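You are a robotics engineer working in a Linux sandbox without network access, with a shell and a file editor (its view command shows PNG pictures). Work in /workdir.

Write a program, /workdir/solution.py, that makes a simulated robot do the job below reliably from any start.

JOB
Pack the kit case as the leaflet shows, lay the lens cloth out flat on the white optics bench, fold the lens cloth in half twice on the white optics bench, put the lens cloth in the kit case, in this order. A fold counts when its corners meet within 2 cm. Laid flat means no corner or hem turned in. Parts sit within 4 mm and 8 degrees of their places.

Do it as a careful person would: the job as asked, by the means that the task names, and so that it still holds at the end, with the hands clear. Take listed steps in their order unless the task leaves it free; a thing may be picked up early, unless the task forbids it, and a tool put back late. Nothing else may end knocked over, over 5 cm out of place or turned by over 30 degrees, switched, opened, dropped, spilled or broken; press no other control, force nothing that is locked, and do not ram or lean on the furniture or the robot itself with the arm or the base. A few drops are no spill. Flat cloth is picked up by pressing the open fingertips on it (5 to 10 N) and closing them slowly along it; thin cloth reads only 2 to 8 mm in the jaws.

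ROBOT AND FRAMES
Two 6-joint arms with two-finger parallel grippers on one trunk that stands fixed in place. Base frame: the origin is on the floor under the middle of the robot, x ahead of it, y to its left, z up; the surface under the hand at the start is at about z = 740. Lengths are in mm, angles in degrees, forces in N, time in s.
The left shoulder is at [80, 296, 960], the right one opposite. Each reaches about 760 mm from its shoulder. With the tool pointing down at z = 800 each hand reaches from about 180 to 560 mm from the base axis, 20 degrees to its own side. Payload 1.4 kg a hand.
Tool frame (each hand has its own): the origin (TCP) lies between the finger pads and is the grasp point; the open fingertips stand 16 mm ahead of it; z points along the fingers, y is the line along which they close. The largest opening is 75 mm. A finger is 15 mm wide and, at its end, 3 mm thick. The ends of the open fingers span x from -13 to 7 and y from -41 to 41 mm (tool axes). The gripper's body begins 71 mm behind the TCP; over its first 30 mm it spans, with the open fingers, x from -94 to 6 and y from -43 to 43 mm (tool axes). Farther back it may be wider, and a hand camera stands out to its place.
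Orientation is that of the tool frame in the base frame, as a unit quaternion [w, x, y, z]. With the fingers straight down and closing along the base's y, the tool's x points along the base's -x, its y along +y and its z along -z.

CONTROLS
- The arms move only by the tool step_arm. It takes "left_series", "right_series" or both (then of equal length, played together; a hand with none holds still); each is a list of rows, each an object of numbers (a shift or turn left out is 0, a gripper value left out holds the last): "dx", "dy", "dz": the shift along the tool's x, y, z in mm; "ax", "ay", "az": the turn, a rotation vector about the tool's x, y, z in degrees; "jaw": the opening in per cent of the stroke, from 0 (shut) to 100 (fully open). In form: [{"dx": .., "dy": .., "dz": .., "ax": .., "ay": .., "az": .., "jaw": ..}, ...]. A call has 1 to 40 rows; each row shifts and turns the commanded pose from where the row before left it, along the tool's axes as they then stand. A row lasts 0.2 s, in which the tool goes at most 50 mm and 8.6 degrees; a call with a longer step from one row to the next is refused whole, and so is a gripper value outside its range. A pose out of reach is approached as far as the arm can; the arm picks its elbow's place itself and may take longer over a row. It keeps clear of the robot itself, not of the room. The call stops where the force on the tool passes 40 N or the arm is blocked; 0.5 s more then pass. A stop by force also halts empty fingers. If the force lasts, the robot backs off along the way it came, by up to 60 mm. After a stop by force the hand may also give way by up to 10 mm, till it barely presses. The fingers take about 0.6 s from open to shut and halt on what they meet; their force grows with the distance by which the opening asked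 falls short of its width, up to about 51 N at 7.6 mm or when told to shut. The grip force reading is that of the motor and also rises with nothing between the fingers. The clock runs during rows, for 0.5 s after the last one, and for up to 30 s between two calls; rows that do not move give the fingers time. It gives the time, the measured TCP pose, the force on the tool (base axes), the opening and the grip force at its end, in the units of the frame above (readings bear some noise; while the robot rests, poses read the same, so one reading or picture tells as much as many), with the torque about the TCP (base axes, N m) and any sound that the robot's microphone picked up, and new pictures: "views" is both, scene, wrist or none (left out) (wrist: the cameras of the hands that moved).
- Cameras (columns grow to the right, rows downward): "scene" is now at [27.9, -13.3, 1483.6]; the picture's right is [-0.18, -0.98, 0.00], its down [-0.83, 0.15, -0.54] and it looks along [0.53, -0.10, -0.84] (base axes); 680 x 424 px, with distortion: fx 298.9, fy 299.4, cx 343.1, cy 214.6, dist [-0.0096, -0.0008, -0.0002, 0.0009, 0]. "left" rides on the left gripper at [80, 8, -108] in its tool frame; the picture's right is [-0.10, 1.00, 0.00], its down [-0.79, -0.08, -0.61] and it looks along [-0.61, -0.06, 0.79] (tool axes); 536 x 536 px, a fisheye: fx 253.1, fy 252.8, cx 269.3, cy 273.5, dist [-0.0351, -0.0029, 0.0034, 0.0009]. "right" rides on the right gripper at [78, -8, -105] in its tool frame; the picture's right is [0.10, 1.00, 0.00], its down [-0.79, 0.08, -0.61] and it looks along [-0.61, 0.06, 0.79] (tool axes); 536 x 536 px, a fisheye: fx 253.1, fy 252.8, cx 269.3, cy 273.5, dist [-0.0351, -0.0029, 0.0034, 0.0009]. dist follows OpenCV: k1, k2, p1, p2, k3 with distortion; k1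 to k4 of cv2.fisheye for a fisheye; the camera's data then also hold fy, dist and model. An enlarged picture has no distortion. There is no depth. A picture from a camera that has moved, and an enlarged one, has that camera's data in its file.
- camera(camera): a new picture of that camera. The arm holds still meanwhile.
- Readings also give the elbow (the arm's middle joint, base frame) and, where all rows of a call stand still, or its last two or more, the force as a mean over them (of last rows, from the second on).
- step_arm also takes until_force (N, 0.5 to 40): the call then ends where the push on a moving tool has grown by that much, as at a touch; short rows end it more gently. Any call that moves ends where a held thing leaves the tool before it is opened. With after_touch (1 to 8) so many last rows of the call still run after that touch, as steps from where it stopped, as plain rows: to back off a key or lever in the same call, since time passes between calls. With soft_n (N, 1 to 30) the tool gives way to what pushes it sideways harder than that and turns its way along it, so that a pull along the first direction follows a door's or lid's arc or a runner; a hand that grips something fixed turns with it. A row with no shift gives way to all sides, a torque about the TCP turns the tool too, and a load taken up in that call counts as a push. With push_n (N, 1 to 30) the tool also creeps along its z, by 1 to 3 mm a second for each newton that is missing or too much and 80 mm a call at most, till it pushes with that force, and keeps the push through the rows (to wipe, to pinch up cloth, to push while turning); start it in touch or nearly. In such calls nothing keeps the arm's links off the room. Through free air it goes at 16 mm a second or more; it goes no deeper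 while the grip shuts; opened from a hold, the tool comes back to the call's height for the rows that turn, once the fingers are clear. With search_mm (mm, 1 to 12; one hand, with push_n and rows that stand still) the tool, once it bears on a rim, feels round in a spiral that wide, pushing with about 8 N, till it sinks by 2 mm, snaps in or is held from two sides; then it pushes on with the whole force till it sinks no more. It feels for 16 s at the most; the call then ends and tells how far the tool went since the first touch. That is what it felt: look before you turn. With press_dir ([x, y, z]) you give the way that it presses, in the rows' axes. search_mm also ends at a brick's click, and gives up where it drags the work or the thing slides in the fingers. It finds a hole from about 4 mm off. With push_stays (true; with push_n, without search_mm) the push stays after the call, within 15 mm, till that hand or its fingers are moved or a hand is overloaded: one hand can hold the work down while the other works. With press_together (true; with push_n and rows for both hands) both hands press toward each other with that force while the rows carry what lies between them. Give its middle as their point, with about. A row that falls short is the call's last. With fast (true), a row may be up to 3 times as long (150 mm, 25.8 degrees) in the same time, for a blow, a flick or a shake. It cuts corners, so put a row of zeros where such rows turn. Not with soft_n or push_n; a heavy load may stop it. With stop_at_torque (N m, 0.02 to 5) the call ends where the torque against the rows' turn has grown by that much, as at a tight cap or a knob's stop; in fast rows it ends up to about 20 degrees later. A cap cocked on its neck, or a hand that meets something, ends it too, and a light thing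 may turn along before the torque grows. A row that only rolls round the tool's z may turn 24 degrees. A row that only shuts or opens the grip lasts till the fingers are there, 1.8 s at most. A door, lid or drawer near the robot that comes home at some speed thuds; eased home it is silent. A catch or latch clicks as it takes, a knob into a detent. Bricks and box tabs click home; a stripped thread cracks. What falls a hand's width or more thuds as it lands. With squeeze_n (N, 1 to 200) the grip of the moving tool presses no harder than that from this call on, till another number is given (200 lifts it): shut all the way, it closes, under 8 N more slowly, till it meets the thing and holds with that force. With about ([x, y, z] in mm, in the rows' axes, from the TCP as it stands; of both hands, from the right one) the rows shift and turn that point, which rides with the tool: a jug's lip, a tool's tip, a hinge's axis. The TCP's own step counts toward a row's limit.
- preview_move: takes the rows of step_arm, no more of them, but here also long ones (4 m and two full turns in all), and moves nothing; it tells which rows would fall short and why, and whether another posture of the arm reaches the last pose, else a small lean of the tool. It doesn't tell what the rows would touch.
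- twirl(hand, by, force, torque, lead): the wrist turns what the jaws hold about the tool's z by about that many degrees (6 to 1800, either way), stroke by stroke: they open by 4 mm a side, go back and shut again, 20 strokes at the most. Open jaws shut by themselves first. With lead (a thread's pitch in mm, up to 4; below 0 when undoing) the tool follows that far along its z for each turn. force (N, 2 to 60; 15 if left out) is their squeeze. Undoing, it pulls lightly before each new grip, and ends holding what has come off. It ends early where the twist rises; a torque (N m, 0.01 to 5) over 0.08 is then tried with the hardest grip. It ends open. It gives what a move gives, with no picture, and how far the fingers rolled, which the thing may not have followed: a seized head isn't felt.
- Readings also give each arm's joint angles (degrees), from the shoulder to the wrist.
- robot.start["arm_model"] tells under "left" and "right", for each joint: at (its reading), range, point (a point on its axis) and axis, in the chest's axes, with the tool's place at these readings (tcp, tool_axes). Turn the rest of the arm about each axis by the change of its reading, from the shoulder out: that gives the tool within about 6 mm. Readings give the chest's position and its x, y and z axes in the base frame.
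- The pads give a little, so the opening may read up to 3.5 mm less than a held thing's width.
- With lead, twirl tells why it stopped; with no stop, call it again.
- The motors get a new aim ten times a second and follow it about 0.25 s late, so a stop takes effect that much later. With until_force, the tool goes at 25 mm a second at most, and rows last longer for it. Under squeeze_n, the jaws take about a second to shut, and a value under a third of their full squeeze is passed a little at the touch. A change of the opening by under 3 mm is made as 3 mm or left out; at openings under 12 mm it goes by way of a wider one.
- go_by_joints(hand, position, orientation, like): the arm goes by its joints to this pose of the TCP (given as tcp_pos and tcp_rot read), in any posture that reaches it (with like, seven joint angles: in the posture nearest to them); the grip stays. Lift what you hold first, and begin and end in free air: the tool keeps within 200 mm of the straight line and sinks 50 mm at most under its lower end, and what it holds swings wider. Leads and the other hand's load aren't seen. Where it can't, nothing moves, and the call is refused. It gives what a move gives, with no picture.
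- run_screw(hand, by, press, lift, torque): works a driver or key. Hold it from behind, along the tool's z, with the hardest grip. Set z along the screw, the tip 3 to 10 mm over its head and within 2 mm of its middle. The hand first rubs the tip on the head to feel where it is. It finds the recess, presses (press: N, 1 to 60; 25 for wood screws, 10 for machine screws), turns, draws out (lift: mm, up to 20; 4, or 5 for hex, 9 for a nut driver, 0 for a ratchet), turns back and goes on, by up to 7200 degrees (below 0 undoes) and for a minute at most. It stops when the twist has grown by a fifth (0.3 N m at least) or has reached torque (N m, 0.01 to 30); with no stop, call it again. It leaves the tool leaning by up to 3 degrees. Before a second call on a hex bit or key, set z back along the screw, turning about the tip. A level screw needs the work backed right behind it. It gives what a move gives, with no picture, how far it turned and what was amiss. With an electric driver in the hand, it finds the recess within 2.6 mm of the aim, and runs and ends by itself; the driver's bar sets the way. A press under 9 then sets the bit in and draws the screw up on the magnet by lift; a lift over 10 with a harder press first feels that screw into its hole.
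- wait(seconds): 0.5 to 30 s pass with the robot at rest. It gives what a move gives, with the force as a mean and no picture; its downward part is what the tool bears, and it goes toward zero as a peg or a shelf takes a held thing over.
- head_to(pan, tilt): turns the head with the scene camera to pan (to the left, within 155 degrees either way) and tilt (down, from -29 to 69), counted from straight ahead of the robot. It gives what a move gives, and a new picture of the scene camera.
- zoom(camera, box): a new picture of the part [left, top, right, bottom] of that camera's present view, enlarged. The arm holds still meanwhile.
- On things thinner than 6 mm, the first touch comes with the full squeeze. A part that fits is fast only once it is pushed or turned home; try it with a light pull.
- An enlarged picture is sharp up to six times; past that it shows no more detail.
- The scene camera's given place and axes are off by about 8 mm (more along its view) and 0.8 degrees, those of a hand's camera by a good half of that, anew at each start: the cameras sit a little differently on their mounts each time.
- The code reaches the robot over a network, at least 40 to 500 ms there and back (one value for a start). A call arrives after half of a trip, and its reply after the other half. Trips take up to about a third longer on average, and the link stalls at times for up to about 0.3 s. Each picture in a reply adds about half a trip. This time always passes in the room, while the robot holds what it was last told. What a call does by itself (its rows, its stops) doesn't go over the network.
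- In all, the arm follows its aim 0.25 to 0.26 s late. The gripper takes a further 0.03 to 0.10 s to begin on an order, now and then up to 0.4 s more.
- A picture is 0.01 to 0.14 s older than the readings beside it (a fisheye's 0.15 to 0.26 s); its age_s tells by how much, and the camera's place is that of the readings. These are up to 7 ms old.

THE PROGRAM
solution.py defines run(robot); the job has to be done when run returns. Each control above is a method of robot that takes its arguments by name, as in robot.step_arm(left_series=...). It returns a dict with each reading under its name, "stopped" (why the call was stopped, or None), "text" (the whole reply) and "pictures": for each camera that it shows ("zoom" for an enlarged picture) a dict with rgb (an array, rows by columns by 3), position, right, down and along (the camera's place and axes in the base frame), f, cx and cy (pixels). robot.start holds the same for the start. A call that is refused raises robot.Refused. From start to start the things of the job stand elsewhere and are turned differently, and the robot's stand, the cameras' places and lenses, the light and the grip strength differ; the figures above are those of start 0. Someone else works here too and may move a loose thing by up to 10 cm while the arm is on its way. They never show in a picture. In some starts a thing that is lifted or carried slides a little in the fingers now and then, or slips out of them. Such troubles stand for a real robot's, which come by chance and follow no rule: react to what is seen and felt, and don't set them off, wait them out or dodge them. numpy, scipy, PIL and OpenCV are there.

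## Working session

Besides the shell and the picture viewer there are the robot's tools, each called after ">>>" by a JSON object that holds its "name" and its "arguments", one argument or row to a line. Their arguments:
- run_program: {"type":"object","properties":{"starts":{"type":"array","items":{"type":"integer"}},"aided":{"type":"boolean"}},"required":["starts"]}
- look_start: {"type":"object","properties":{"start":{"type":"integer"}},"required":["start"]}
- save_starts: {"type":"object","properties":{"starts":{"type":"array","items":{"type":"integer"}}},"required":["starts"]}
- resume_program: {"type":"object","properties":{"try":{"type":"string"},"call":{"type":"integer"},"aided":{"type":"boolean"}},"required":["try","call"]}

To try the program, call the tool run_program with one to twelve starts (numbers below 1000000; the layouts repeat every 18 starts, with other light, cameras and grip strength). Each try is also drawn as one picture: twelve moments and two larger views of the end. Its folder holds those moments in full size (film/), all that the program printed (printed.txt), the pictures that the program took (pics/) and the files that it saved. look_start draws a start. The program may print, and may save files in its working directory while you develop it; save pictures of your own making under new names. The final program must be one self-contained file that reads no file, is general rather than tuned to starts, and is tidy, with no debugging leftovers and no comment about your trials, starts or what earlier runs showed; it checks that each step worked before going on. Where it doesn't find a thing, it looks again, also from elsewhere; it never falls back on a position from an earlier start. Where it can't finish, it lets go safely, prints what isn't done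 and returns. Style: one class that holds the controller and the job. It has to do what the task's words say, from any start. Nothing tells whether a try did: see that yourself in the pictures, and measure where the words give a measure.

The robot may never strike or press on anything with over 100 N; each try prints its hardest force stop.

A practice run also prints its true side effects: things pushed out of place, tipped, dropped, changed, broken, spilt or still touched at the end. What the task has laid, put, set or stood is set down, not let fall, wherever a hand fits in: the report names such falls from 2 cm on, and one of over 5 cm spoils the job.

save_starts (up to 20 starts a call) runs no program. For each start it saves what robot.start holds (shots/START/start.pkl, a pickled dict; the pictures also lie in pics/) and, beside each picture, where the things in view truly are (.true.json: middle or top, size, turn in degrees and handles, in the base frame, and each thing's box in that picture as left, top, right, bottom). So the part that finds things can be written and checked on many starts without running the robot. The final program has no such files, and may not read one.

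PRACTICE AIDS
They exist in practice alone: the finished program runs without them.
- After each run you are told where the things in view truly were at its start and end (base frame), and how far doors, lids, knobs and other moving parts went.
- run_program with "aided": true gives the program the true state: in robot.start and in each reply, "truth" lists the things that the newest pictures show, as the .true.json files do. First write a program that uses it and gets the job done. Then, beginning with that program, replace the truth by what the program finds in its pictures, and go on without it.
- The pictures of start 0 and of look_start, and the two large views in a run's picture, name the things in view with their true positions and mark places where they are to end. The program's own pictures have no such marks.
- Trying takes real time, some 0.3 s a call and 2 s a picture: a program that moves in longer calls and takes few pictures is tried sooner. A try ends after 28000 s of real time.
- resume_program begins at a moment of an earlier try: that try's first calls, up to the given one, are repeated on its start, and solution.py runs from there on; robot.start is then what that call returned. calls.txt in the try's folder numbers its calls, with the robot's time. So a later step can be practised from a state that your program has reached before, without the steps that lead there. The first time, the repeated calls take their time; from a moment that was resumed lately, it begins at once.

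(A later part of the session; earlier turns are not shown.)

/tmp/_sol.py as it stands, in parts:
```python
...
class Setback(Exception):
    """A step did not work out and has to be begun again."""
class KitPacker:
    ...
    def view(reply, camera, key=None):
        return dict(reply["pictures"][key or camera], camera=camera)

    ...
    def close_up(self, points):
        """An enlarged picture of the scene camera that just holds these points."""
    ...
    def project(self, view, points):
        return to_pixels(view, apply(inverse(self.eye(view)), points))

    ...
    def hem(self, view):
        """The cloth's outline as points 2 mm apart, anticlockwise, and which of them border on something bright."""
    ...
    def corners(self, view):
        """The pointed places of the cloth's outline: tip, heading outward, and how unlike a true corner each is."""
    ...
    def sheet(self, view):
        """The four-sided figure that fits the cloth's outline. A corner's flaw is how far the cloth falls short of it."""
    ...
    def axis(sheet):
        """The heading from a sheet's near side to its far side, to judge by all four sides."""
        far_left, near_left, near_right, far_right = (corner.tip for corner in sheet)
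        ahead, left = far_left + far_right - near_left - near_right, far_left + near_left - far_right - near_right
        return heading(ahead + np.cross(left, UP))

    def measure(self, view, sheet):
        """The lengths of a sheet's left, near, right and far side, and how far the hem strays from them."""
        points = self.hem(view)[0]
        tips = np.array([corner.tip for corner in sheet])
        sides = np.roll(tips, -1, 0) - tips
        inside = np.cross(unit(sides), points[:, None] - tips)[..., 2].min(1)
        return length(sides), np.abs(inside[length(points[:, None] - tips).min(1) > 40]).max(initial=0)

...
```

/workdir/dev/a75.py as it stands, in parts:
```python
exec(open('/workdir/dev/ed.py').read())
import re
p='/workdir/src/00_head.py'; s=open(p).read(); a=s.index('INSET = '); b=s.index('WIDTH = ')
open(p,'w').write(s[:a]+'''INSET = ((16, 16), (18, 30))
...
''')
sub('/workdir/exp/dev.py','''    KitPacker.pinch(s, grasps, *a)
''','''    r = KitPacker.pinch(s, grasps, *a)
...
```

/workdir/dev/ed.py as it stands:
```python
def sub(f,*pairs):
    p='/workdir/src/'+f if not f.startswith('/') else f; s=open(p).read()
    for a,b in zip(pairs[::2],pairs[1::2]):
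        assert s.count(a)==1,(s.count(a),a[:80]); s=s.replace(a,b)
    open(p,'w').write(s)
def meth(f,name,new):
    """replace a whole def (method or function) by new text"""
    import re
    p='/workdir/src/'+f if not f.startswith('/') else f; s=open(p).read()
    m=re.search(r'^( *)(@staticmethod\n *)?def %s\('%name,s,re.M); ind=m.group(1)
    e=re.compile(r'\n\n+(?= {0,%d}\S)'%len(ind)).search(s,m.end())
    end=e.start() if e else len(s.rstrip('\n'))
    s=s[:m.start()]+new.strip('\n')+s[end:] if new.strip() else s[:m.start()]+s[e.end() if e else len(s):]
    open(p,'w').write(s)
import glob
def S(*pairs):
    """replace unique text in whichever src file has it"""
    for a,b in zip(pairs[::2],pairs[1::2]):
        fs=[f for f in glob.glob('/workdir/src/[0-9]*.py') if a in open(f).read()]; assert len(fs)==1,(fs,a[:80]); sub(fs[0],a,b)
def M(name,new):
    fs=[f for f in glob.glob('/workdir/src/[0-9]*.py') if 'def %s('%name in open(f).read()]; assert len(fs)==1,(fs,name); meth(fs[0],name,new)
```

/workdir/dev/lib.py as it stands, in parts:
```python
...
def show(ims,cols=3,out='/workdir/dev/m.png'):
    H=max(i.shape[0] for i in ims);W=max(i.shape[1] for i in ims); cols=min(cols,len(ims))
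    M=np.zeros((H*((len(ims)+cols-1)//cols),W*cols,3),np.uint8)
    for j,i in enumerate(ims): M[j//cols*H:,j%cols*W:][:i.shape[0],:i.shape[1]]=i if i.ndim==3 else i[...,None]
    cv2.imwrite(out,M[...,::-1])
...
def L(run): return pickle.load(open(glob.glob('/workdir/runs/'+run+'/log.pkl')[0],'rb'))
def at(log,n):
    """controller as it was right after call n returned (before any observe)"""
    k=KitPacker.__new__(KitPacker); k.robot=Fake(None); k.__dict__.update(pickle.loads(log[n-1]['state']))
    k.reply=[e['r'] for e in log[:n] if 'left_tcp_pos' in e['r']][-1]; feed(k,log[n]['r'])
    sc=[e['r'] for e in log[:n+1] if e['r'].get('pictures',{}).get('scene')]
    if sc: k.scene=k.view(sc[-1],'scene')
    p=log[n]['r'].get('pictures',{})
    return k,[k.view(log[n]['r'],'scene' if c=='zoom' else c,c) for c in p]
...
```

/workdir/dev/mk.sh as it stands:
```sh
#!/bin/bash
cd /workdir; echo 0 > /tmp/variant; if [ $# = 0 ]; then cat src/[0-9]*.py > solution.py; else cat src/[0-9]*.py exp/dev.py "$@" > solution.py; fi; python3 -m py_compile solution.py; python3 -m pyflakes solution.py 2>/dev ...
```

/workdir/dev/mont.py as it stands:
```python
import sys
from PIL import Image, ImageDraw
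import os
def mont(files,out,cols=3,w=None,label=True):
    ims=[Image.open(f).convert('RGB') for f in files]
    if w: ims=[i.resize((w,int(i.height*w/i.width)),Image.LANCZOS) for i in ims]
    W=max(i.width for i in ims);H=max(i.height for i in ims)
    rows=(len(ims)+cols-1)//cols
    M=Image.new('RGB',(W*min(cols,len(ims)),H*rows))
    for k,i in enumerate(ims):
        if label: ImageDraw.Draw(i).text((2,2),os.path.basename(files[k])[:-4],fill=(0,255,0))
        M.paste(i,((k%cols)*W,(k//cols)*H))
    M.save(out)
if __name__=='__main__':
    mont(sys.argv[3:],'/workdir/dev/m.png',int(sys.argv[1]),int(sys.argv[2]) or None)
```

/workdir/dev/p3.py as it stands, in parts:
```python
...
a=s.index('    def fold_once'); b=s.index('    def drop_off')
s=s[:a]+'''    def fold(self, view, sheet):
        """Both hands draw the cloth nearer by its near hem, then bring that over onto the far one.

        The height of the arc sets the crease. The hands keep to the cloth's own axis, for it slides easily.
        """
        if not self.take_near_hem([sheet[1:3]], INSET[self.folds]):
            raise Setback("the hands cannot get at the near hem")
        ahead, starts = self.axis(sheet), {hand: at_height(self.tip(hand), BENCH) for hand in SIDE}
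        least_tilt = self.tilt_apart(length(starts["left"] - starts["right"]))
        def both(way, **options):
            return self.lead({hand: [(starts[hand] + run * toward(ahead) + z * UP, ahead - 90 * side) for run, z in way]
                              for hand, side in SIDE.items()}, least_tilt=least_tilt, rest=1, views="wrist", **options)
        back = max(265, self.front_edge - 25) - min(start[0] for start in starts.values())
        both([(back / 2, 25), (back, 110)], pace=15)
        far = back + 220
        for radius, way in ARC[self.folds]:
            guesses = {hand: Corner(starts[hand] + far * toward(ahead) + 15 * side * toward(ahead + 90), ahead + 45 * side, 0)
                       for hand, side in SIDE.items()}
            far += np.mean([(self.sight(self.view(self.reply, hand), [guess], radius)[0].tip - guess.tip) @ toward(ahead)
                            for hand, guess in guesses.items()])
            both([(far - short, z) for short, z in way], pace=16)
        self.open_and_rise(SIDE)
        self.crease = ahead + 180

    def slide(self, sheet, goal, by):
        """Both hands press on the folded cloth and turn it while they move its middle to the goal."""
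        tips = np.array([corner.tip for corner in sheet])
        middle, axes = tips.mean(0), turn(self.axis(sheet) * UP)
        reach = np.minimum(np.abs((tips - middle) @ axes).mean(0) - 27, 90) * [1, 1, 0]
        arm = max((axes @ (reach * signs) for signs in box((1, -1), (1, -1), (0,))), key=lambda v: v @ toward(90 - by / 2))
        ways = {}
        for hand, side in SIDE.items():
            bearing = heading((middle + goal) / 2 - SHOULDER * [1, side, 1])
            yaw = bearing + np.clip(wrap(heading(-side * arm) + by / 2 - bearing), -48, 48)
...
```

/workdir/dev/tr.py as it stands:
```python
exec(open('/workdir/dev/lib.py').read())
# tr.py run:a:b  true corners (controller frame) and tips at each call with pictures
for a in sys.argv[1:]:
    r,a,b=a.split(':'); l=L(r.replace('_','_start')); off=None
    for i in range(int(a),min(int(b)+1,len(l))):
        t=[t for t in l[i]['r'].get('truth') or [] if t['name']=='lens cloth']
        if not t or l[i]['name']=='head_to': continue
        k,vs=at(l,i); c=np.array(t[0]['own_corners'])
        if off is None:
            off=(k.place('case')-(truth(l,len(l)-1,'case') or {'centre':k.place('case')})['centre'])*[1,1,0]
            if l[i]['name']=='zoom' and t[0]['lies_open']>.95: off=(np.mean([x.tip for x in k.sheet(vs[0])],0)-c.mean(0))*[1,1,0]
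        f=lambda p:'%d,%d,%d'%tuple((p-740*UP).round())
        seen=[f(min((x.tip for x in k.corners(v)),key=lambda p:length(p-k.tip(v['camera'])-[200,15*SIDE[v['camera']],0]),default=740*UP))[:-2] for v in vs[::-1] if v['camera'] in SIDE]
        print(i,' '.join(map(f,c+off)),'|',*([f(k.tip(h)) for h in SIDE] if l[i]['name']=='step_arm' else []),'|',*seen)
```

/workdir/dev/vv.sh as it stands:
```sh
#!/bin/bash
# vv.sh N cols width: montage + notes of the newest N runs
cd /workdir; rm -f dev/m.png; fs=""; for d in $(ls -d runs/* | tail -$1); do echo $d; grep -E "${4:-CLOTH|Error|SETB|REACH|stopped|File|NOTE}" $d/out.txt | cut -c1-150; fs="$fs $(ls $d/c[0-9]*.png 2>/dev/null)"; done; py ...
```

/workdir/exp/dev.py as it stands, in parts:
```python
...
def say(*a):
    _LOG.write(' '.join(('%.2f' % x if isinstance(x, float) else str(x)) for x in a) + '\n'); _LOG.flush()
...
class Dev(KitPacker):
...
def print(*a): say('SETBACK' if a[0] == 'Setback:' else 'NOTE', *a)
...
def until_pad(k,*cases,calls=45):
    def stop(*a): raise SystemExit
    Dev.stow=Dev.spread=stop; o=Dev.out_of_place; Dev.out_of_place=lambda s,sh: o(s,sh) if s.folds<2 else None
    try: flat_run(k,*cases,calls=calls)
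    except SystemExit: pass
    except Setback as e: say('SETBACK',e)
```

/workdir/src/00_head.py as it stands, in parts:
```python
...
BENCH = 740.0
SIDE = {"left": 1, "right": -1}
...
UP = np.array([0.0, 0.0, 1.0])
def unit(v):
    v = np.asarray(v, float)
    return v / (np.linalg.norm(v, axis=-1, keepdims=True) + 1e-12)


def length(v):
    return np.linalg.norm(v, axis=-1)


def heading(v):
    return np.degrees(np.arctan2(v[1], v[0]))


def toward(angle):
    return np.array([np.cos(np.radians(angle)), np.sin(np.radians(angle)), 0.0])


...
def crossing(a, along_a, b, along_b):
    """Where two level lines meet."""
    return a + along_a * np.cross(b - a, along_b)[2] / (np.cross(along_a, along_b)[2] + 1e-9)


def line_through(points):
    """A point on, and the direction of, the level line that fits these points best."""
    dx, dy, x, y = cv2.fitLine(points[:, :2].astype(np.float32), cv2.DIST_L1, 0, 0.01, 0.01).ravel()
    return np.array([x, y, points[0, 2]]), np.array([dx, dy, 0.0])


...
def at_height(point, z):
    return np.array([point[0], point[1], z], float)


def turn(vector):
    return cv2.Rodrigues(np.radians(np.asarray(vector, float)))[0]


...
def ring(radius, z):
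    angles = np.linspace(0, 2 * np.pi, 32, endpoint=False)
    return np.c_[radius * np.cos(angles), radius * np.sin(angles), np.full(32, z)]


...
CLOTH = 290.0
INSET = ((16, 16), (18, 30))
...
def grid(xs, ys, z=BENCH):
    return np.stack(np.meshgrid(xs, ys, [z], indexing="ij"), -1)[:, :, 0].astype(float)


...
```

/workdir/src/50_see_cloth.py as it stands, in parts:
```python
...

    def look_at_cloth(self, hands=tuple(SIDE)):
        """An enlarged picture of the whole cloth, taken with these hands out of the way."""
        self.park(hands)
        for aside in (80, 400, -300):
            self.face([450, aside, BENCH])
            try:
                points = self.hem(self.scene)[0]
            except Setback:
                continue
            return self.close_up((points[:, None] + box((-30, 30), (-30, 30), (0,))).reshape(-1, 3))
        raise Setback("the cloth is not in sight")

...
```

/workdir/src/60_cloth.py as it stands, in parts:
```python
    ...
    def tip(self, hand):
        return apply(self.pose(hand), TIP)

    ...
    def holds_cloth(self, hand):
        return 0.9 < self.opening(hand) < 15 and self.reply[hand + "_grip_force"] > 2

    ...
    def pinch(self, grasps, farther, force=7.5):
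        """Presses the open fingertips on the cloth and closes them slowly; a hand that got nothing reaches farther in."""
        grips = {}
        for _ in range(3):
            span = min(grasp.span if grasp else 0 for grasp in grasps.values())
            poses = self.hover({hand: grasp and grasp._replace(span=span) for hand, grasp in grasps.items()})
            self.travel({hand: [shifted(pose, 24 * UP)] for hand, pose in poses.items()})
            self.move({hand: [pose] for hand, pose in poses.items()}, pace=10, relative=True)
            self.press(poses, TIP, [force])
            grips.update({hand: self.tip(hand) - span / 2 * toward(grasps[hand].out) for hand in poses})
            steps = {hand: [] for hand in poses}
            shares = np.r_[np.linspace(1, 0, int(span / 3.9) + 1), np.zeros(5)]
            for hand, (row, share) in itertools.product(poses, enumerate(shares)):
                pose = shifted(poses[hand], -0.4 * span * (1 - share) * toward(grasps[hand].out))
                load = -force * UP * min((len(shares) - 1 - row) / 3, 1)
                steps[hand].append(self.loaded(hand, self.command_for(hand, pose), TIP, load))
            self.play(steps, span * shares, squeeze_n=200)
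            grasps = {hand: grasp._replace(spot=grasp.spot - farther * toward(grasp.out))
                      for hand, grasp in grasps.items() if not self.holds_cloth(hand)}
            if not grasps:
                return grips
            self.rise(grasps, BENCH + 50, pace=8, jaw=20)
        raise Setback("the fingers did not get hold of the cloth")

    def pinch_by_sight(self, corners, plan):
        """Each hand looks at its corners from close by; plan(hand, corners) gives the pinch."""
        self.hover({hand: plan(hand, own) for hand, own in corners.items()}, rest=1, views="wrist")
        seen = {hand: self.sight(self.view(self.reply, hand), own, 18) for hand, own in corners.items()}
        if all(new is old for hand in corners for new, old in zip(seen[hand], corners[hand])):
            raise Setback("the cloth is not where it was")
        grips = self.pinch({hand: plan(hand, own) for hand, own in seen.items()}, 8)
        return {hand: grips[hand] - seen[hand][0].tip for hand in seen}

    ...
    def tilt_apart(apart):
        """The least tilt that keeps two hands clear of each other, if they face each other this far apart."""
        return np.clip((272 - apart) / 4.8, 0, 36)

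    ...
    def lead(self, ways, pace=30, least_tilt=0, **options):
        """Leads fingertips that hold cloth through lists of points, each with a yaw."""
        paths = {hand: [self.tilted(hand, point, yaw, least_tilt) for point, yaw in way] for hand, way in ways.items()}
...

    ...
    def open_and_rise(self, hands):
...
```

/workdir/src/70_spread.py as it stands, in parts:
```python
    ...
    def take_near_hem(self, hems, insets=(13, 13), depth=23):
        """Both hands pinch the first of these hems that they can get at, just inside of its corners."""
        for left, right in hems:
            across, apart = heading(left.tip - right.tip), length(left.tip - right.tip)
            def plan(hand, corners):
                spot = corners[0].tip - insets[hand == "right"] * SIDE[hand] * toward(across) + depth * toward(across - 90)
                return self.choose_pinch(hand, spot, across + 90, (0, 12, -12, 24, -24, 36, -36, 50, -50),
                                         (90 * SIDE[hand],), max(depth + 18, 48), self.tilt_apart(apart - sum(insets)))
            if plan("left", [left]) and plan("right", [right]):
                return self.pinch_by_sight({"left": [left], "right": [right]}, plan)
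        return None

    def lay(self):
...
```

>>> {"name": "resume_program", "arguments": {
  "try": "070_start25",
  "call": 175,
  "aided": true
}}

```text
start 25: the program ran to its end; ended at 410 s after 18 calls; force stops 0; side effects: none; picture: runs/075_start25/film.png
truly, at the start (base frame, mm): vision camera middle [530.0, -49.0, 765.0], turned -51.0 degrees; camera lens middle [507.0, 56.0, 765.0], turned 70.0 degrees; dust cap middle [471.0, -36.0, 748.0], turned 99.0 degrees; lens cap middle [395.0, -24.0, 748.0], turned -153.0 degrees; lens cloth middle [546.0, 426.0, 757.0], its own corners [[537.0, 491.0, 741.0], [550.0, 400.0, 741.0], [563.0, 292.0, 741.0], [617.0, 371.0, 742.0]], 21% lying open; white optics bench top [605.0, 70.0, 740.0], turned -90.0 degrees; kit case top [460.0, -255.0, 744.0], turned -90.0 degrees; kit case middle [498.0, -255.0, 757.0], turned -90.0 degrees
truly, at the end (base frame, mm): vision camera middle [606.0, -203.0, 769.0], turned -90.0 degrees; camera lens middle [607.0, -309.0, 769.0], turned 28.0 degrees; dust cap middle [606.0, -203.0, 798.0], turned 84.0 degrees; lens cap middle [607.0, -309.0, 796.0], turned 165.0 degrees; lens cloth middle [441.0, 115.0, 743.0], its own corners [[512.0, -31.0, 741.0], [526.0, -21.0, 741.0], [495.0, 265.0, 758.0], [496.0, 263.0, 743.0]], 50% lying open; white optics bench top [605.0, 70.0, 740.0], turned -90.0 degrees; kit case top [460.0, -255.0, 744.0], turned -90.0 degrees
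```

>>> {"name": "resume_program", "arguments": {
  "try": "068_start25",
  "call": 176,
  "aided": true
}}

```text
start 25: the program ran to its end; ended at 409 s after 18 calls; force stops 0; side effects: none; picture: runs/076_start25/film.png
truly, at the start (base frame, mm): vision camera middle [530.0, -49.0, 765.0], turned -51.0 degrees; camera lens middle [507.0, 56.0, 765.0], turned 70.0 degrees; dust cap middle [471.0, -36.0, 748.0], turned 99.0 degrees; lens cap middle [395.0, -24.0, 748.0], turned -153.0 degrees; lens cloth middle [546.0, 426.0, 757.0], its own corners [[537.0, 491.0, 741.0], [550.0, 400.0, 741.0], [563.0, 292.0, 741.0], [617.0, 371.0, 742.0]], 21% lying open; white optics bench top [605.0, 70.0, 740.0], turned -90.0 degrees; kit case top [460.0, -255.0, 744.0], turned -90.0 degrees; kit case middle [498.0, -255.0, 757.0], turned -90.0 degrees
truly, at the end (base frame, mm): vision camera middle [606.0, -203.0, 769.0], turned -90.0 degrees; camera lens middle [607.0, -309.0, 769.0], turned 28.0 degrees; dust cap middle [606.0, -203.0, 798.0], turned 84.0 degrees; lens cap middle [607.0, -309.0, 796.0], turned 165.0 degrees; lens cloth middle [447.0, 96.0, 742.0], its own corners [[530.0, -39.0, 741.0], [530.0, -44.0, 744.0], [508.0, 243.0, 741.0], [490.0, 254.0, 743.0]], 51% lying open; white optics bench top [605.0, 70.0, 740.0], turned -90.0 degrees; kit case top [460.0, -255.0, 744.0], turned -90.0 degrees
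```

>>> {"name": "resume_program", "arguments": {
  "try": "074_start12",
  "call": 197,
  "aided": true
}}

```text
start 12: the program ran to its end; ended at 437 s after 13 calls; force stops 0; side effects: none; picture: runs/077_start12/film.png
truly, at the start (base frame, mm): vision camera middle [489.0, -26.0, 765.0], turned -128.0 degrees; camera lens middle [555.0, -95.0, 765.0], turned 78.0 degrees; dust cap middle [390.0, -163.0, 748.0], turned 20.0 degrees; lens cap middle [545.0, -181.0, 748.0], turned -34.0 degrees; lens cloth middle [534.0, 214.0, 762.0], its own corners [[513.0, 278.0, 741.0], [562.0, 211.0, 741.0], [588.0, 81.0, 741.0], [501.0, 222.0, 774.0]], 21% lying open; white optics bench top [605.0, -30.0, 740.0], turned -90.0 degrees; kit case top [460.0, -355.0, 744.0], turned -90.0 degrees; kit case middle [498.0, -355.0, 757.0], turned -90.0 degrees
truly, at the end (base frame, mm): vision camera middle [606.0, -301.0, 769.0], turned 180.0 degrees; camera lens middle [608.0, -409.0, 769.0], turned 51.0 degrees; dust cap middle [606.0, -301.0, 799.0], turned 7.0 degrees; lens cap middle [608.0, -409.0, 797.0], turned -62.0 degrees; lens cloth middle [438.0, 36.0, 744.0], its own corners [[519.0, -13.0, 757.0], [529.0, -13.0, 751.0], [497.0, -37.0, 749.0], [489.0, -39.0, 742.0]], 28% lying open; white optics bench top [605.0, -30.0, 740.0], turned -90.0 degrees; kit case top [460.0, -355.0, 744.0], turned -90.0 degrees; kit case middle [498.0, -355.0, 757.0], turned -90.0 degrees
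```

```bash
cd /workdir; dev/vv.sh 3 4 400 "before|after|Error|SETB|REACH|stopped"; python3 dev/mont.py 4 400 runs/07[567]*/c0[23].png
```

```text
runs/075_start25
CLOTH 178 before [[507, -30, 741], [521, -21, 741], [492, 266, 759], [494, 264, 743]] 0.50 759.00 sides [ 17. 289.  16. 294.] 
CLOTH 193 after [[502, -29, 741], [516, -19, 741], [485, 267, 758], [486, 265, 743]] 0.50 758.00 sides [ 17. 288.  15. 294.] 
runs/076_start25
CLOTH 179 before [[525, -41, 741], [526, -46, 743], [506, 241, 741], [488, 252, 743]] 0.51 755.00 sides [  5. 288.  21. 295.] 
CLOTH 194 after [[520, -37, 741], [520, -42, 744], [498, 245, 741], [480, 256, 743]] 0.51 754.00 sides [  6. 288.  21. 296.] 
runs/077_start12
CLOTH 200 before [[529, -13, 758], [539, -13, 751], [507, -37, 750], [499, -39, 742]] 0.28 758.00 sides [12. 40. 11. 43.] 
CLOTH 210 after [[529, -11, 757], [539, -11, 751], [507, -35, 749], [499, -37, 742]] 0.28 758.00 sides [12. 40. 11. 42.] 
```

View /workdir/dev/m.png

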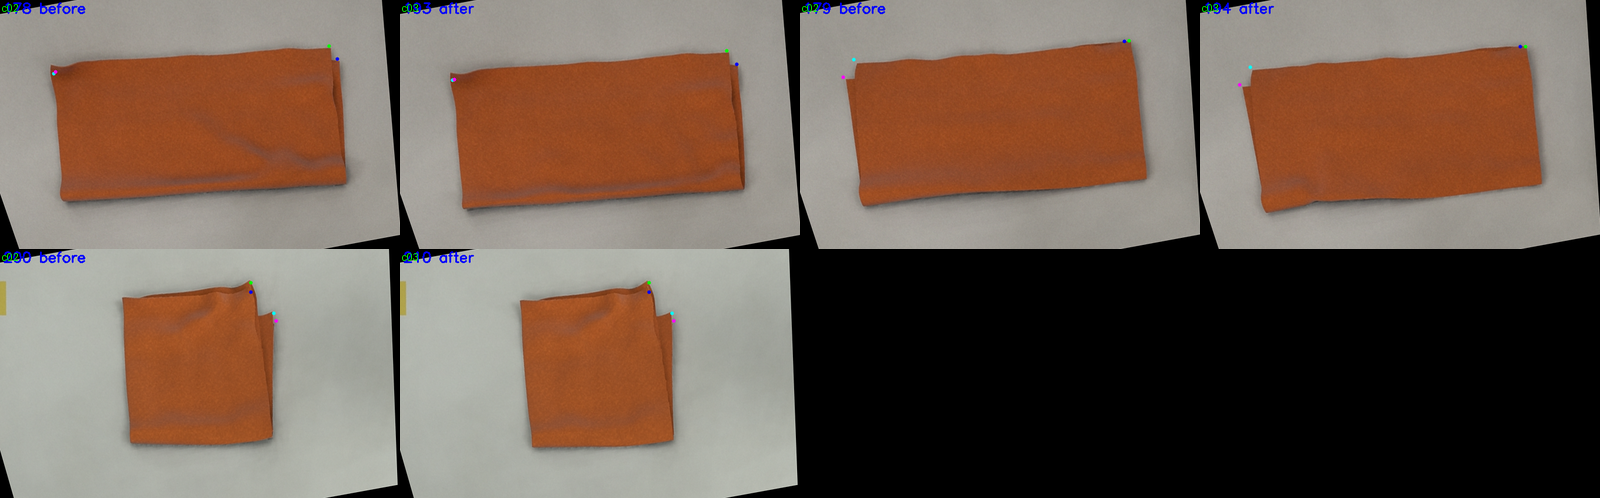

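```bash
cd /workdir; python3 dev/tr.py 074_12:163:197 | grep -E "^(16[389]|17[0-3]|18[49]|19[0-4])"; python3 dev/tr.py 072_25:185:198 | grep -E "^(185|19[0-5])"; python3 dev/tr.py 070_25:162:175 | grep -E "^(16[2789]|17[0-2])"
```

```text
163 649,-44,1 361,-65,1 335,228,1 628,243,3 | |
168 649,-44,1 360,-66,1 335,228,1 628,243,3 | 344,210,2 369,-49,2 |
169 645,-41,1 391,-52,11 356,232,1 620,248,3 | 358,216,2 394,-40,5 |
170 532,-39,1 315,-64,114 284,230,103 498,248,3 | 285,214,107 317,-53,108 | 500,249 534,-39
171 527,-39,1 418,-46,114 391,248,103 499,248,3 | 392,233,106 420,-34,110 | 499,250 530,-38
172 528,-39,1 499,-38,23 471,255,8 505,247,3 | 472,241,10 506,-23,20 | 503,246 533,-35
173 528,-40,1 521,-34,20 487,255,20 507,247,1 | 505,247,52 530,-27,47 |
184 335,-42,1 340,-39,13 630,-11,20 623,-28,1 | |
189 335,-42,1 340,-39,13 630,-11,20 623,-28,1 | 339,70,6 345,-15,5 |
190 353,-17,10 353,-20,12 623,-11,20 617,-29,1 | 360,66,8 367,-6,7 |
191 280,-11,119 281,-14,122 497,-21,20 489,-38,1 | 288,76,115 295,-1,116 | 516,107 508,105
192 400,-10,110 400,-13,113 497,-23,20 489,-38,1 | 407,79,103 414,0,106 | 508,108 507,-15
193 476,-4,28 477,-7,30 500,-31,16 493,-37,2 | 482,85,20 490,7,24 | 504,115 504,-40
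194 525,-11,18 535,-11,11 503,-35,10 495,-37,2 | 512,96,56 525,0,62 |
185 326,-42,1 337,-57,1 615,-14,19 614,-14,3 | |
190 325,-42,1 337,-57,1 615,-14,19 614,-14,3 | 320,71,5 334,-37,4 |
191 331,-34,1 356,-37,4 606,-6,19 606,-7,3 | 337,68,8 353,-26,8 |
192 222,30,49 283,-44,110 496,-14,19 496,-15,3 | 267,68,113 285,-32,114 | 513,-33 515,-1
193 331,31,35 392,-30,100 497,-15,19 496,-15,3 | 376,80,99 393,-19,105 | 500,107 505,-17
194 397,26,23 470,-12,19 499,-21,17 498,-16,3 | 456,97,19 471,-1,24 | 506,87 502,-15
195 504,0,15 502,-13,16 501,-26,9 498,-17,1 | 487,105,56 504,-1,60 |
162 613,-50,2 329,-71,7 299,218,1 594,240,3 | |
167 613,-50,2 328,-71,7 299,218,1 594,240,3 | 311,206,2 332,-54,0 |
168 594,-59,1 344,-63,14 320,214,7 582,236,3 | 323,206,2 346,-50,4 |
169 521,-32,1 298,-67,118 271,216,114 481,260,3 | 273,208,109 298,-55,109 | 482,260 526,-33
170 506,-32,1 420,-32,117 390,251,112 490,262,3 | 392,243,107 421,-20,109 | 490,264 510,-34
171 509,-30,1 501,-24,26 472,260,16 492,263,3 | 473,251,12 501,-12,20 | 504,263 512,-34
172 507,-31,1 521,-22,1 492,265,19 494,263,3 | 505,261,49 530,-24,51 |
```

```bash
cd /workdir
cat > dev/a76.py <<'E'
exec(open('/workdir/dev/lib.py').read())
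ims=[]
for r,n in (('068_start25',171),('069_start2',144),('074_start12',193),('072_start25',194)):
    l=L(r); k,vs=at(l,n); m=(k.tip('left')+k.tip('right'))/2-[50,0,0]
    for v in vs[::-1]:
        u=k.project(v,grid(m[0]-np.arange(-130,130),m[1]-np.arange(-190,190),742)).astype(np.float32)
        ims.append(cv2.remap(v['rgb'],u[...,0],u[...,1],cv2.INTER_CUBIC))
show(ims,4)
E
python3 dev/a76.py
```

```text
(no output)
```

View /workdir/dev/m.png

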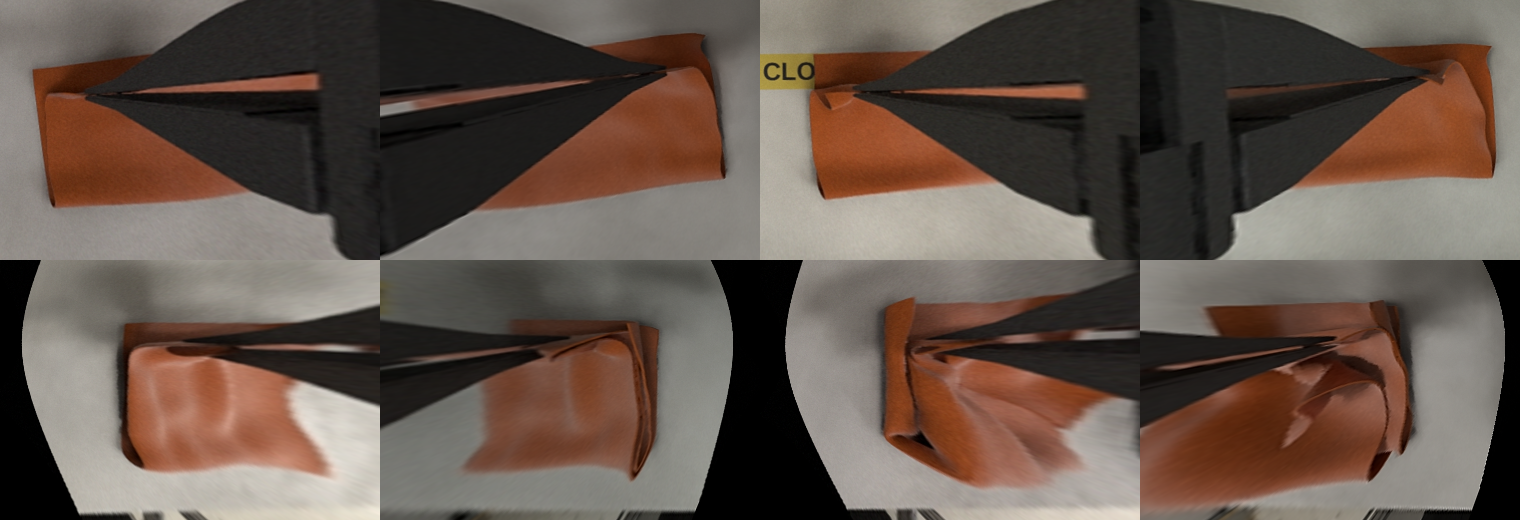

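```bash
cd /workdir; cat > dev/a77.py <<'E'
exec(open('/workdir/dev/ed.py').read())
p='/workdir/src/00_head.py'; s=open(p).read(); a=s.index('INSET = '); b=s.index('WIDTH = ')
open(p,'w').write(s[:a]+'''INSET = ((16, 16), (16, 30))
DEEP = (24, 30)
ARC = ((135, -20), (95, 8), (67, -4), (40, -7), (18, -2))
PULL = (13, 10)
ROLL = (3.5, 4.5, 6)
TRIES = 1
'''+s[b:])
S('''        grips = {}
        for _ in range(3):
            span = min(''','''        for _ in range(3):
            span = min(''',
'''            grips.update({hand: self.tip(hand) - span / 2 * toward(grasps[hand].out) for hand in poses})
''','','''                return grips
''','''                return
''','''        grips = self.pinch({hand: plan(hand, own) for hand, own in seen.items()}, 8)
        return {hand: grips[hand] - seen[hand][0].tip for hand in seen}''','''        self.pinch({hand: plan(hand, own) for hand, own in seen.items()}, 8)''',
'''                return self.pinch_by_sight({"left": [left], "right": [right]}, plan)
        return None''','''                self.pinch_by_sight({"left": [left], "right": [right]}, plan)
                return True
        return False''')
M('fold','''
    def fold(self, view, sheet):
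        """Both hands draw the cloth nearer by its near hem, then swing that, held taut, about the cloth's middle line."""
        halves = dict(zip(SIDE, self.measure(view, sheet)[0][::2] / 2))
        if not self.take_near_hem([sheet[1:3]], INSET[self.folds], DEEP[self.folds]):
            raise Setback("the hands cannot get at the near hem")
        ahead, least_tilt = self.axis(sheet), self.tilt_apart(length(self.tip("left") - self.tip("right")))
        def both(ways, **options):
            self.lead({hand: [(point + side * PULL[self.folds] * toward(ahead + 90), ahead - 90 * side) for point in ways[hand]]
                       for hand, side in SIDE.items()}, 16, least_tilt, rest=1, **options)
        back = (254 - min(self.tip(hand)[0] for hand in SIDE)) * toward(ahead)
        starts = {hand: at_height(self.tip(hand) + back, BENCH + 2 + 3 * self.folds) for hand in SIDE}
        both({hand: [starts[hand] - share * back + 12 * UP for share in (0.9, 0)] for hand in SIDE})
        drawn = self.sheet(self.close_up(np.concatenate([corner.tip + back + ring(40, 0) for corner in sheet])))
        ahead = heading(drawn.far_left.tip - drawn.near_left.tip + drawn.far_right.tip - drawn.near_right.tip)
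        radii = {hand: (far.tip - self.tip(hand)) @ toward(ahead) - halves[hand] for hand, far in zip(SIDE, drawn[::3])}
        hinges = {hand: starts[hand] + ((self.tip(hand) - starts[hand]) @ toward(ahead) + radii[hand]) * toward(ahead) for hand in SIDE}
        for _ in range(TRIES):
            both({hand: [hinges[hand] + (radii[hand] + more) * turn(angle * toward(ahead - 90)) @ toward(ahead) for angle, more in ARC]
                  for hand in SIDE}, views="wrist")
            spans = {hand: self.extent(hand, ahead) - hinges[hand] @ toward(ahead) for hand in SIDE}
            print("fold ahead %.1f" % ahead, *("%s half %.0f r %.0f span %s" % (hand[0], halves[hand], radii[hand], spans[hand].round()) for hand in SIDE))
        self.open_and_rise(SIDE)
        self.crease = ahead + 180

    def extent(self, hand, ahead):
        """From where to where the cloth under a hand reaches along a heading, as that hand's camera sees it."""
        points, free = self.hem(self.view(self.reply, hand))
        beside = np.abs((points - self.tip(hand)) @ toward(ahead + 90) + 10 * SIDE[hand]) < 14
        runs = points[free & beside] @ toward(ahead)
        beyond = runs > self.tip(hand) @ toward(ahead) - 40
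        return np.array([np.median(runs[~beyond]), np.median(runs[beyond])])
''')
E
python3 dev/a77.py; cat >> exp/dev.py <<'E'
def _sheet(s,v):
    sh=KitPacker.sheet(s,v)
    if s.holds_cloth('left') and s.holds_cloth('right'):
        im=v['rgb'][...,::-1].copy(); cv2.polylines(im,[s.project(v,np.array([c.tip for c in sh])).astype(np.int32)],True,(0,255,0),1); s.npic+=1; cv2.imwrite('c%02d.png'%s.npic,im); say('CLOTH',len(s.log)-1,'drawn')
    return sh
Dev.sheet=_sheet
E
cat > exp/e37.py <<'E'
def main(k): until_pad(k,(2,133),(12,161))
E
dev/mk.sh exp/e37.py
```

```text
(no output)
```

>>> {"name": "resume_program", "arguments": {
  "try": "065_start2",
  "call": 133,
  "aided": true
}}

```text
start 2: the program ran to its end; ended at 361 s after 11 calls; force stops 0; side effects: lens cloth is still touched; picture: runs/078_start2/film.png
truly, at the start (base frame, mm): vision camera middle [576.0, -184.0, 765.0], turned -124.0 degrees; camera lens middle [466.0, -75.0, 765.0], turned 121.0 degrees; dust cap middle [387.0, -229.0, 748.0], turned 40.0 degrees; lens cap middle [566.0, -73.0, 748.0], turned -89.0 degrees; lens cloth middle [431.0, 240.0, 763.0], its own corners [[408.0, 292.0, 741.0], [462.0, 242.0, 741.0], [488.0, 109.0, 741.0], [409.0, 245.0, 786.0]], 20% lying open; white optics bench top [555.0, -80.0, 740.0], turned -90.0 degrees; kit case top [410.0, -405.0, 744.0], turned -90.0 degrees; kit case middle [448.0, -405.0, 757.0], turned -90.0 degrees
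truly, at the end (base frame, mm): camera lens middle [556.0, -458.0, 769.0], turned 76.0 degrees; dust cap middle [556.0, -351.0, 798.0], turned 26.0 degrees; lens cap middle [556.0, -458.0, 796.0], turned -134.0 degrees; lens cloth middle [371.0, 100.0, 794.0], its own corners [[386.0, -42.0, 741.0], [520.0, 196.0, 741.0], [276.0, 218.0, 754.0], [299.0, 47.0, 959.0]], 55% lying open; white optics bench top [555.0, -80.0, 740.0], turned -90.0 degrees
```

>>> {"name": "resume_program", "arguments": {
  "try": "065_start12",
  "call": 161,
  "aided": true
}}

```text
start 12: the program ran to its end; ended at 358 s after 11 calls; force stops 0; side effects: lens cloth is still touched; picture: runs/079_start12/film.png
truly, at the start (base frame, mm): vision camera middle [489.0, -26.0, 765.0], turned -128.0 degrees; camera lens middle [555.0, -95.0, 765.0], turned 78.0 degrees; dust cap middle [390.0, -163.0, 748.0], turned 20.0 degrees; lens cap middle [545.0, -181.0, 748.0], turned -34.0 degrees; lens cloth middle [534.0, 214.0, 762.0], its own corners [[513.0, 278.0, 741.0], [562.0, 211.0, 741.0], [588.0, 81.0, 741.0], [501.0, 222.0, 774.0]], 21% lying open; white optics bench top [605.0, -30.0, 740.0], turned -90.0 degrees; kit case top [460.0, -355.0, 744.0], turned -90.0 degrees; kit case middle [498.0, -355.0, 757.0], turned -90.0 degrees
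truly, at the end (base frame, mm): lens cloth middle [446.0, 176.0, 836.0], its own corners [[410.0, 134.0, 769.0], [447.0, 168.0, 1044.0], [298.0, 252.0, 795.0], [529.0, 253.0, 743.0]], 24% lying open; white optics bench top [605.0, -30.0, 740.0], turned -90.0 degrees
```

```bash
cd /workdir; dev/vv.sh 2 4 400 "CLOTH.*open|Error|SETB|REACH|stopped|NOTE pinch|ahead"
```

```text
runs/078_start2
CLOTH 135 open 0.99 sides [296 297 288 289] z [ 1  1 13  9] seen [296 293 294 292] 2 [1 7 4 4] x 272..576
NOTE pinch 141 l [291 215 743] yaw -87 tilt 4 op 1.7 r [300 -28 742] yaw 92 tilt 4 op 2.0
144 t360/42 l [274.5 201.8 760.7] yaw -69 tilt 13 F [ 0 -3  8] op 1.7  REACH  
144 t360/42 r [298.9  70.8 965.2] yaw -249 tilt 14 F [ -2  -1 -11] op 1.7  REACH  
SETBACK the move was stopped: out of reach
runs/079_start12
CLOTH 163 open 0.99 sides [289 294 293 288] z [1 1 1 3] seen [294 294 289 290] 2 [2 4 1 3] x 334..650
NOTE pinch 169 l [353 212 744] yaw -83 tilt 4 op 2.0 r [385 -42 744] yaw 96 tilt 6 op 1.7
172 t358/44 l [304.7 250.6 824.7] yaw -35 tilt 12 F [ 2 -1  5] op 1.7  REACH  
172 t358/44 r [ 439.7  158.1 1013.4] yaw -215 tilt 51 F [-4 -1 -4] op 1.3  REACH  
SETBACK the move was stopped: out of reach
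```

View /workdir/dev/m.png

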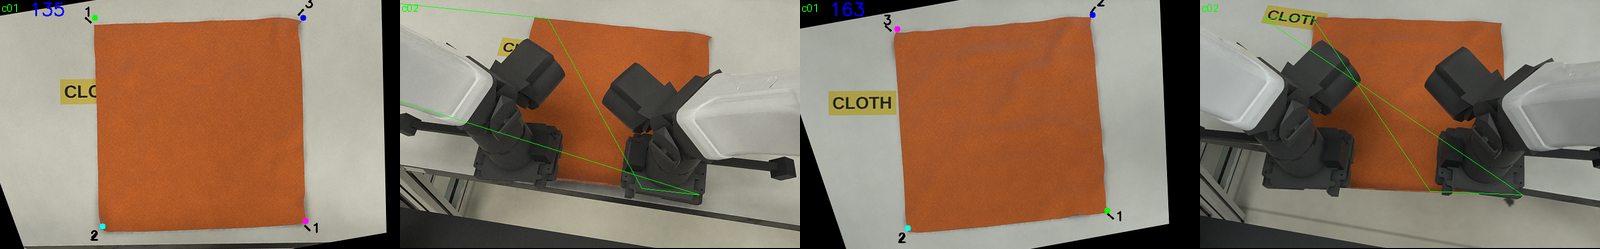

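```bash
cd /workdir; cat > dev/a78.py <<'E'
exec(open('/workdir/dev/ed.py').read())
S('''    def look_at_cloth(self''','''    def edge(self, view, middle, out, half):
        """A point on, and the direction of, an edge of the cloth that is expected at a place, facing the heading out."""
        points, free = self.hem(view)
        along = toward(out + 90)
        near = free & (np.abs((points - middle) @ turn(out * UP))[:, :2] < (25, half)).all(1)
        near &= unit(np.roll(points, -3, 0) - np.roll(points, 3, 0)) @ along > 0.9
        if near.sum() < half / 4:
            return middle, along
        point, way = line_through(points[near])
        return crossing(point, way, middle, toward(out)), way * np.sign(way @ along)

    def look_at_cloth(self''')
M('extent','')
M('fold','''
    def fold(self, view, sheet):
        """Both hands draw the cloth nearer by its near hem, then swing that, held taut, about the cloth's middle line."""
        sides = self.measure(view, sheet)[0]
        if not self.take_near_hem([sheet[1:3]], INSET[self.folds], DEEP[self.folds]):
            raise Setback("the hands cannot get at the near hem")
        ahead, least_tilt = self.axis(sheet), self.tilt_apart(length(self.tip("left") - self.tip("right")))
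        def both(ways):
            self.lead({hand: [(point + side * PULL[self.folds] * toward(ahead + 90), ahead - 90 * side) for point in ways[hand]]
                       for hand, side in SIDE.items()}, 16, least_tilt, rest=1, views="wrist")
            return {hand: self.view(self.reply, hand) for hand in SIDE}
        back = (254 - min(self.tip(hand)[0] for hand in SIDE)) * toward(ahead)
        starts = {hand: at_height(self.tip(hand) + back, BENCH + 2 + 3 * self.folds) for hand in SIDE}
        views = both({hand: [starts[hand] - share * back + 12 * UP for share in (0.9, 0)] for hand in SIDE})
        ahead = heading(sum(-side * self.edge(views[hand], starts[hand] + 110 * toward(ahead + 10 * side), ahead + 90 * side, 70)[1]
                            for hand, side in SIDE.items()))
        middle = (sheet.far_left.tip + sheet.far_right.tip) / 2 + back - 6 * toward(ahead)
        far_hem = self.edge(self.close_up(middle + ring(130, 0)), middle, ahead, sides[3] / 2)
        hinges = {hand: crossing(starts[hand], toward(ahead), *far_hem) - side / 2 * toward(ahead) for hand, side in zip(SIDE, sides[::2])}
        radii = {hand: (hinges[hand] - self.tip(hand)) @ toward(ahead) for hand in SIDE}
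        for _ in range(TRIES):
            views = both({hand: [hinges[hand] + (radii[hand] + more) * turn(angle * toward(ahead - 90)) @ toward(ahead) for angle, more in ARC]
                          for hand in SIDE})
            spans = {hand: np.array([(self.edge(views[hand], hinges[hand] + run * toward(ahead), ahead + out, 16)[0] - hinges[hand]) @ toward(ahead)
                                     for run, out in ((0, 180), (CLOTH / 2, 0))]) for hand in SIDE}
            print("fold ahead %.1f %.1f" % (ahead, heading(far_hem[1]) - 90), *("%s r %.0f span %s" % (hand[0], radii[hand], spans[hand].round(1)) for hand in SIDE))
        self.open_and_rise(SIDE)
        self.crease = ahead + 180
''')
p='/workdir/exp/dev.py'; s=open(p).read(); open(p,'w').write(s[:s.index('def _sheet')]+'''def _edge(s,v,*a):
    p,w=KitPacker.edge(s,v,*a)
    if v['camera']=='scene':
        im=v['rgb'][...,::-1].copy(); cv2.polylines(im,[s.project(v,np.array([p-a[2]*w,p+a[2]*w])).astype(np.int32)],True,(0,255,0),1); s.npic+=1; cv2.imwrite('c%02d.png'%s.npic,im); say('CLOTH',len(s.log)-1,'drawn')
    return p,w
Dev.edge=_edge
''')
E
python3 dev/a78.py; dev/mk.sh exp/e37.py
```

```text
(no output)
```

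>>> {"name": "resume_program", "arguments": {
  "try": "065_start2",
  "call": 133,
  "aided": true
}}

```text
start 2: the program ran to its end; ended at 372 s after 16 calls; force stops 0; side effects: none; picture: runs/080_start2/film.png
truly, at the start (base frame, mm): vision camera middle [576.0, -184.0, 765.0], turned -124.0 degrees; camera lens middle [466.0, -75.0, 765.0], turned 121.0 degrees; dust cap middle [387.0, -229.0, 748.0], turned 40.0 degrees; lens cap middle [566.0, -73.0, 748.0], turned -89.0 degrees; lens cloth middle [431.0, 240.0, 763.0], its own corners [[408.0, 292.0, 741.0], [462.0, 242.0, 741.0], [488.0, 109.0, 741.0], [409.0, 245.0, 786.0]], 20% lying open; white optics bench top [555.0, -80.0, 740.0], turned -90.0 degrees; kit case top [410.0, -405.0, 744.0], turned -90.0 degrees; kit case middle [448.0, -405.0, 757.0], turned -90.0 degrees
truly, at the end (base frame, mm): vision camera middle [556.0, -351.0, 769.0], turned -180.0 degrees; camera lens middle [556.0, -458.0, 769.0], turned 76.0 degrees; dust cap middle [556.0, -351.0, 798.0], turned 26.0 degrees; lens cap middle [556.0, -458.0, 796.0], turned -134.0 degrees; lens cloth middle [470.0, 83.0, 743.0], its own corners [[544.0, -60.0, 741.0], [523.0, 235.0, 741.0], [496.0, 228.0, 753.0], [473.0, -56.0, 750.0]], 47% lying open; white optics bench top [555.0, -80.0, 740.0], turned -90.0 degrees; kit case top [410.0, -405.0, 744.0], turned -90.0 degrees; kit case middle [448.0, -405.0, 757.0], turned -90.0 degrees
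```

>>> {"name": "resume_program", "arguments": {
  "try": "065_start12",
  "call": 161,
  "aided": true
}}

```text
start 12: the program ran to its end; ended at 350 s after 9 calls; force stops 0; side effects: lens cloth is still touched; picture: runs/081_start12/film.png
truly, at the start (base frame, mm): vision camera middle [489.0, -26.0, 765.0], turned -128.0 degrees; camera lens middle [555.0, -95.0, 765.0], turned 78.0 degrees; dust cap middle [390.0, -163.0, 748.0], turned 20.0 degrees; lens cap middle [545.0, -181.0, 748.0], turned -34.0 degrees; lens cloth middle [534.0, 214.0, 762.0], its own corners [[513.0, 278.0, 741.0], [562.0, 211.0, 741.0], [588.0, 81.0, 741.0], [501.0, 222.0, 774.0]], 21% lying open; white optics bench top [605.0, -30.0, 740.0], turned -90.0 degrees; kit case top [460.0, -355.0, 744.0], turned -90.0 degrees; kit case middle [498.0, -355.0, 757.0], turned -90.0 degrees
truly, at the end (base frame, mm): vision camera middle [606.0, -301.0, 769.0], turned 180.0 degrees; camera lens middle [608.0, -409.0, 769.0], turned 51.0 degrees; dust cap middle [606.0, -301.0, 799.0], turned 7.0 degrees; lens cap middle [608.0, -409.0, 797.0], turned -62.0 degrees; lens cloth middle [401.0, 101.0, 742.0], its own corners [[567.0, -24.0, 741.0], [289.0, -64.0, 758.0], [249.0, 219.0, 754.0], [525.0, 263.0, 743.0]], 96% lying open; white optics bench top [605.0, -30.0, 740.0], turned -90.0 degrees; kit case middle [498.0, -355.0, 757.0], turned -90.0 degrees
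```

```bash
cd /workdir; dev/vv.sh 2 4 400 "CLOTH.*open|Error|SETB|REACH|stopped|NOTE pinch|ahead"
```

```text
runs/080_start2
CLOTH 135 open 0.99 sides [296 297 288 289] z [ 1  1 13  9] seen [296 293 294 292] 2 [1 6 4 4] x 271..576
NOTE pinch 141 l [286 218 742] yaw -87 tilt 3 op 1.7 r [300 -26 743] yaw 92 tilt 4 op 1.7
NOTE fold ahead -1.5 0.7 l r 131 span [  2.8 139.4] r r 121 span [ 18.5 159.5]
CLOTH 149 open 0.47 sides [296  30 285  72] z [ 1  1 13 10] seen [133 298 130 296] 1 [1 4 1 4] x 395..551
runs/081_start12
CLOTH 163 open 0.99 sides [289 294 293 288] z [1 1 1 3] seen [294 294 289 290] 2 [2 4 1 3] x 334..650
NOTE pinch 169 l [352 213 743] yaw -83 tilt 4 op 1.7 r [385 -42 744] yaw 96 tilt 6 op 1.0
SETBACK the cloth slipped out of the fingers
```

View /workdir/dev/m.png

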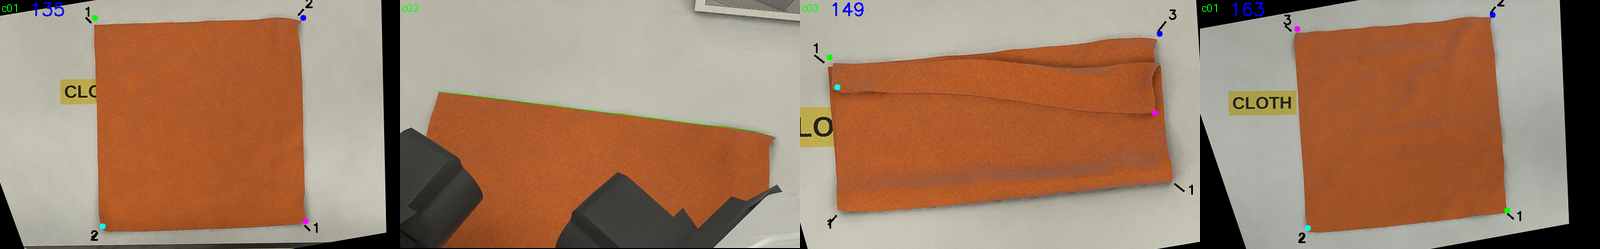

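```bash
cd /workdir; python3 dev/tr.py 080_2:135:149 | grep -E "^(135|14[1245])"; cat > dev/a76.py <<'E'
exec(open('/workdir/dev/lib.py').read())
ims=[]
for r,n,d in (('080_start2',142,100),('080_start2',144,-50)):
    l=L(r); k,vs=at(l,n); m=(k.tip('left')+k.tip('right'))/2+[d,0,0]
    for v in vs[::-1]:
        h=v['camera']; s=SIDE[h]
        if d>0: p,w=k.edge(v,at_height(k.tip(h),742)+110*toward(2+10*s),2+90*s,70); print(h,p,heading(-s*w))
        u=k.project(v,grid(m[0]-np.arange(-170,170),m[1]-np.arange(-190,190),742)).astype(np.float32)
        ims.append(cv2.remap(v['rgb'],u[...,0],u[...,1],cv2.INTER_CUBIC))
show(ims,4)
E
python3 dev/a76.py
```

```text
135 570,-47,1 570,249,1 273,238,13 281,-50,9 | |
141 554,-56,1 561,241,1 292,247,14 292,-40,12 | 286,218,2 300,-26,3 |
142 535,-50,1 539,247,1 269,252,23 266,-40,20 | 258,224,14 272,-26,13 | 260,243 260,-32
144 548,-50,1 528,244,1 524,240,53 496,-50,47 | 510,218,42 505,-33,41 | 525,246 555,-47
145 549,-51,1 528,244,1 501,237,13 478,-47,10 | 509,222,40 504,-39,39 |
left [365.7 243.6 742. ] -0.6150910087668153
right [381.8 -51.8 742. ] -2.3078175117615665
```

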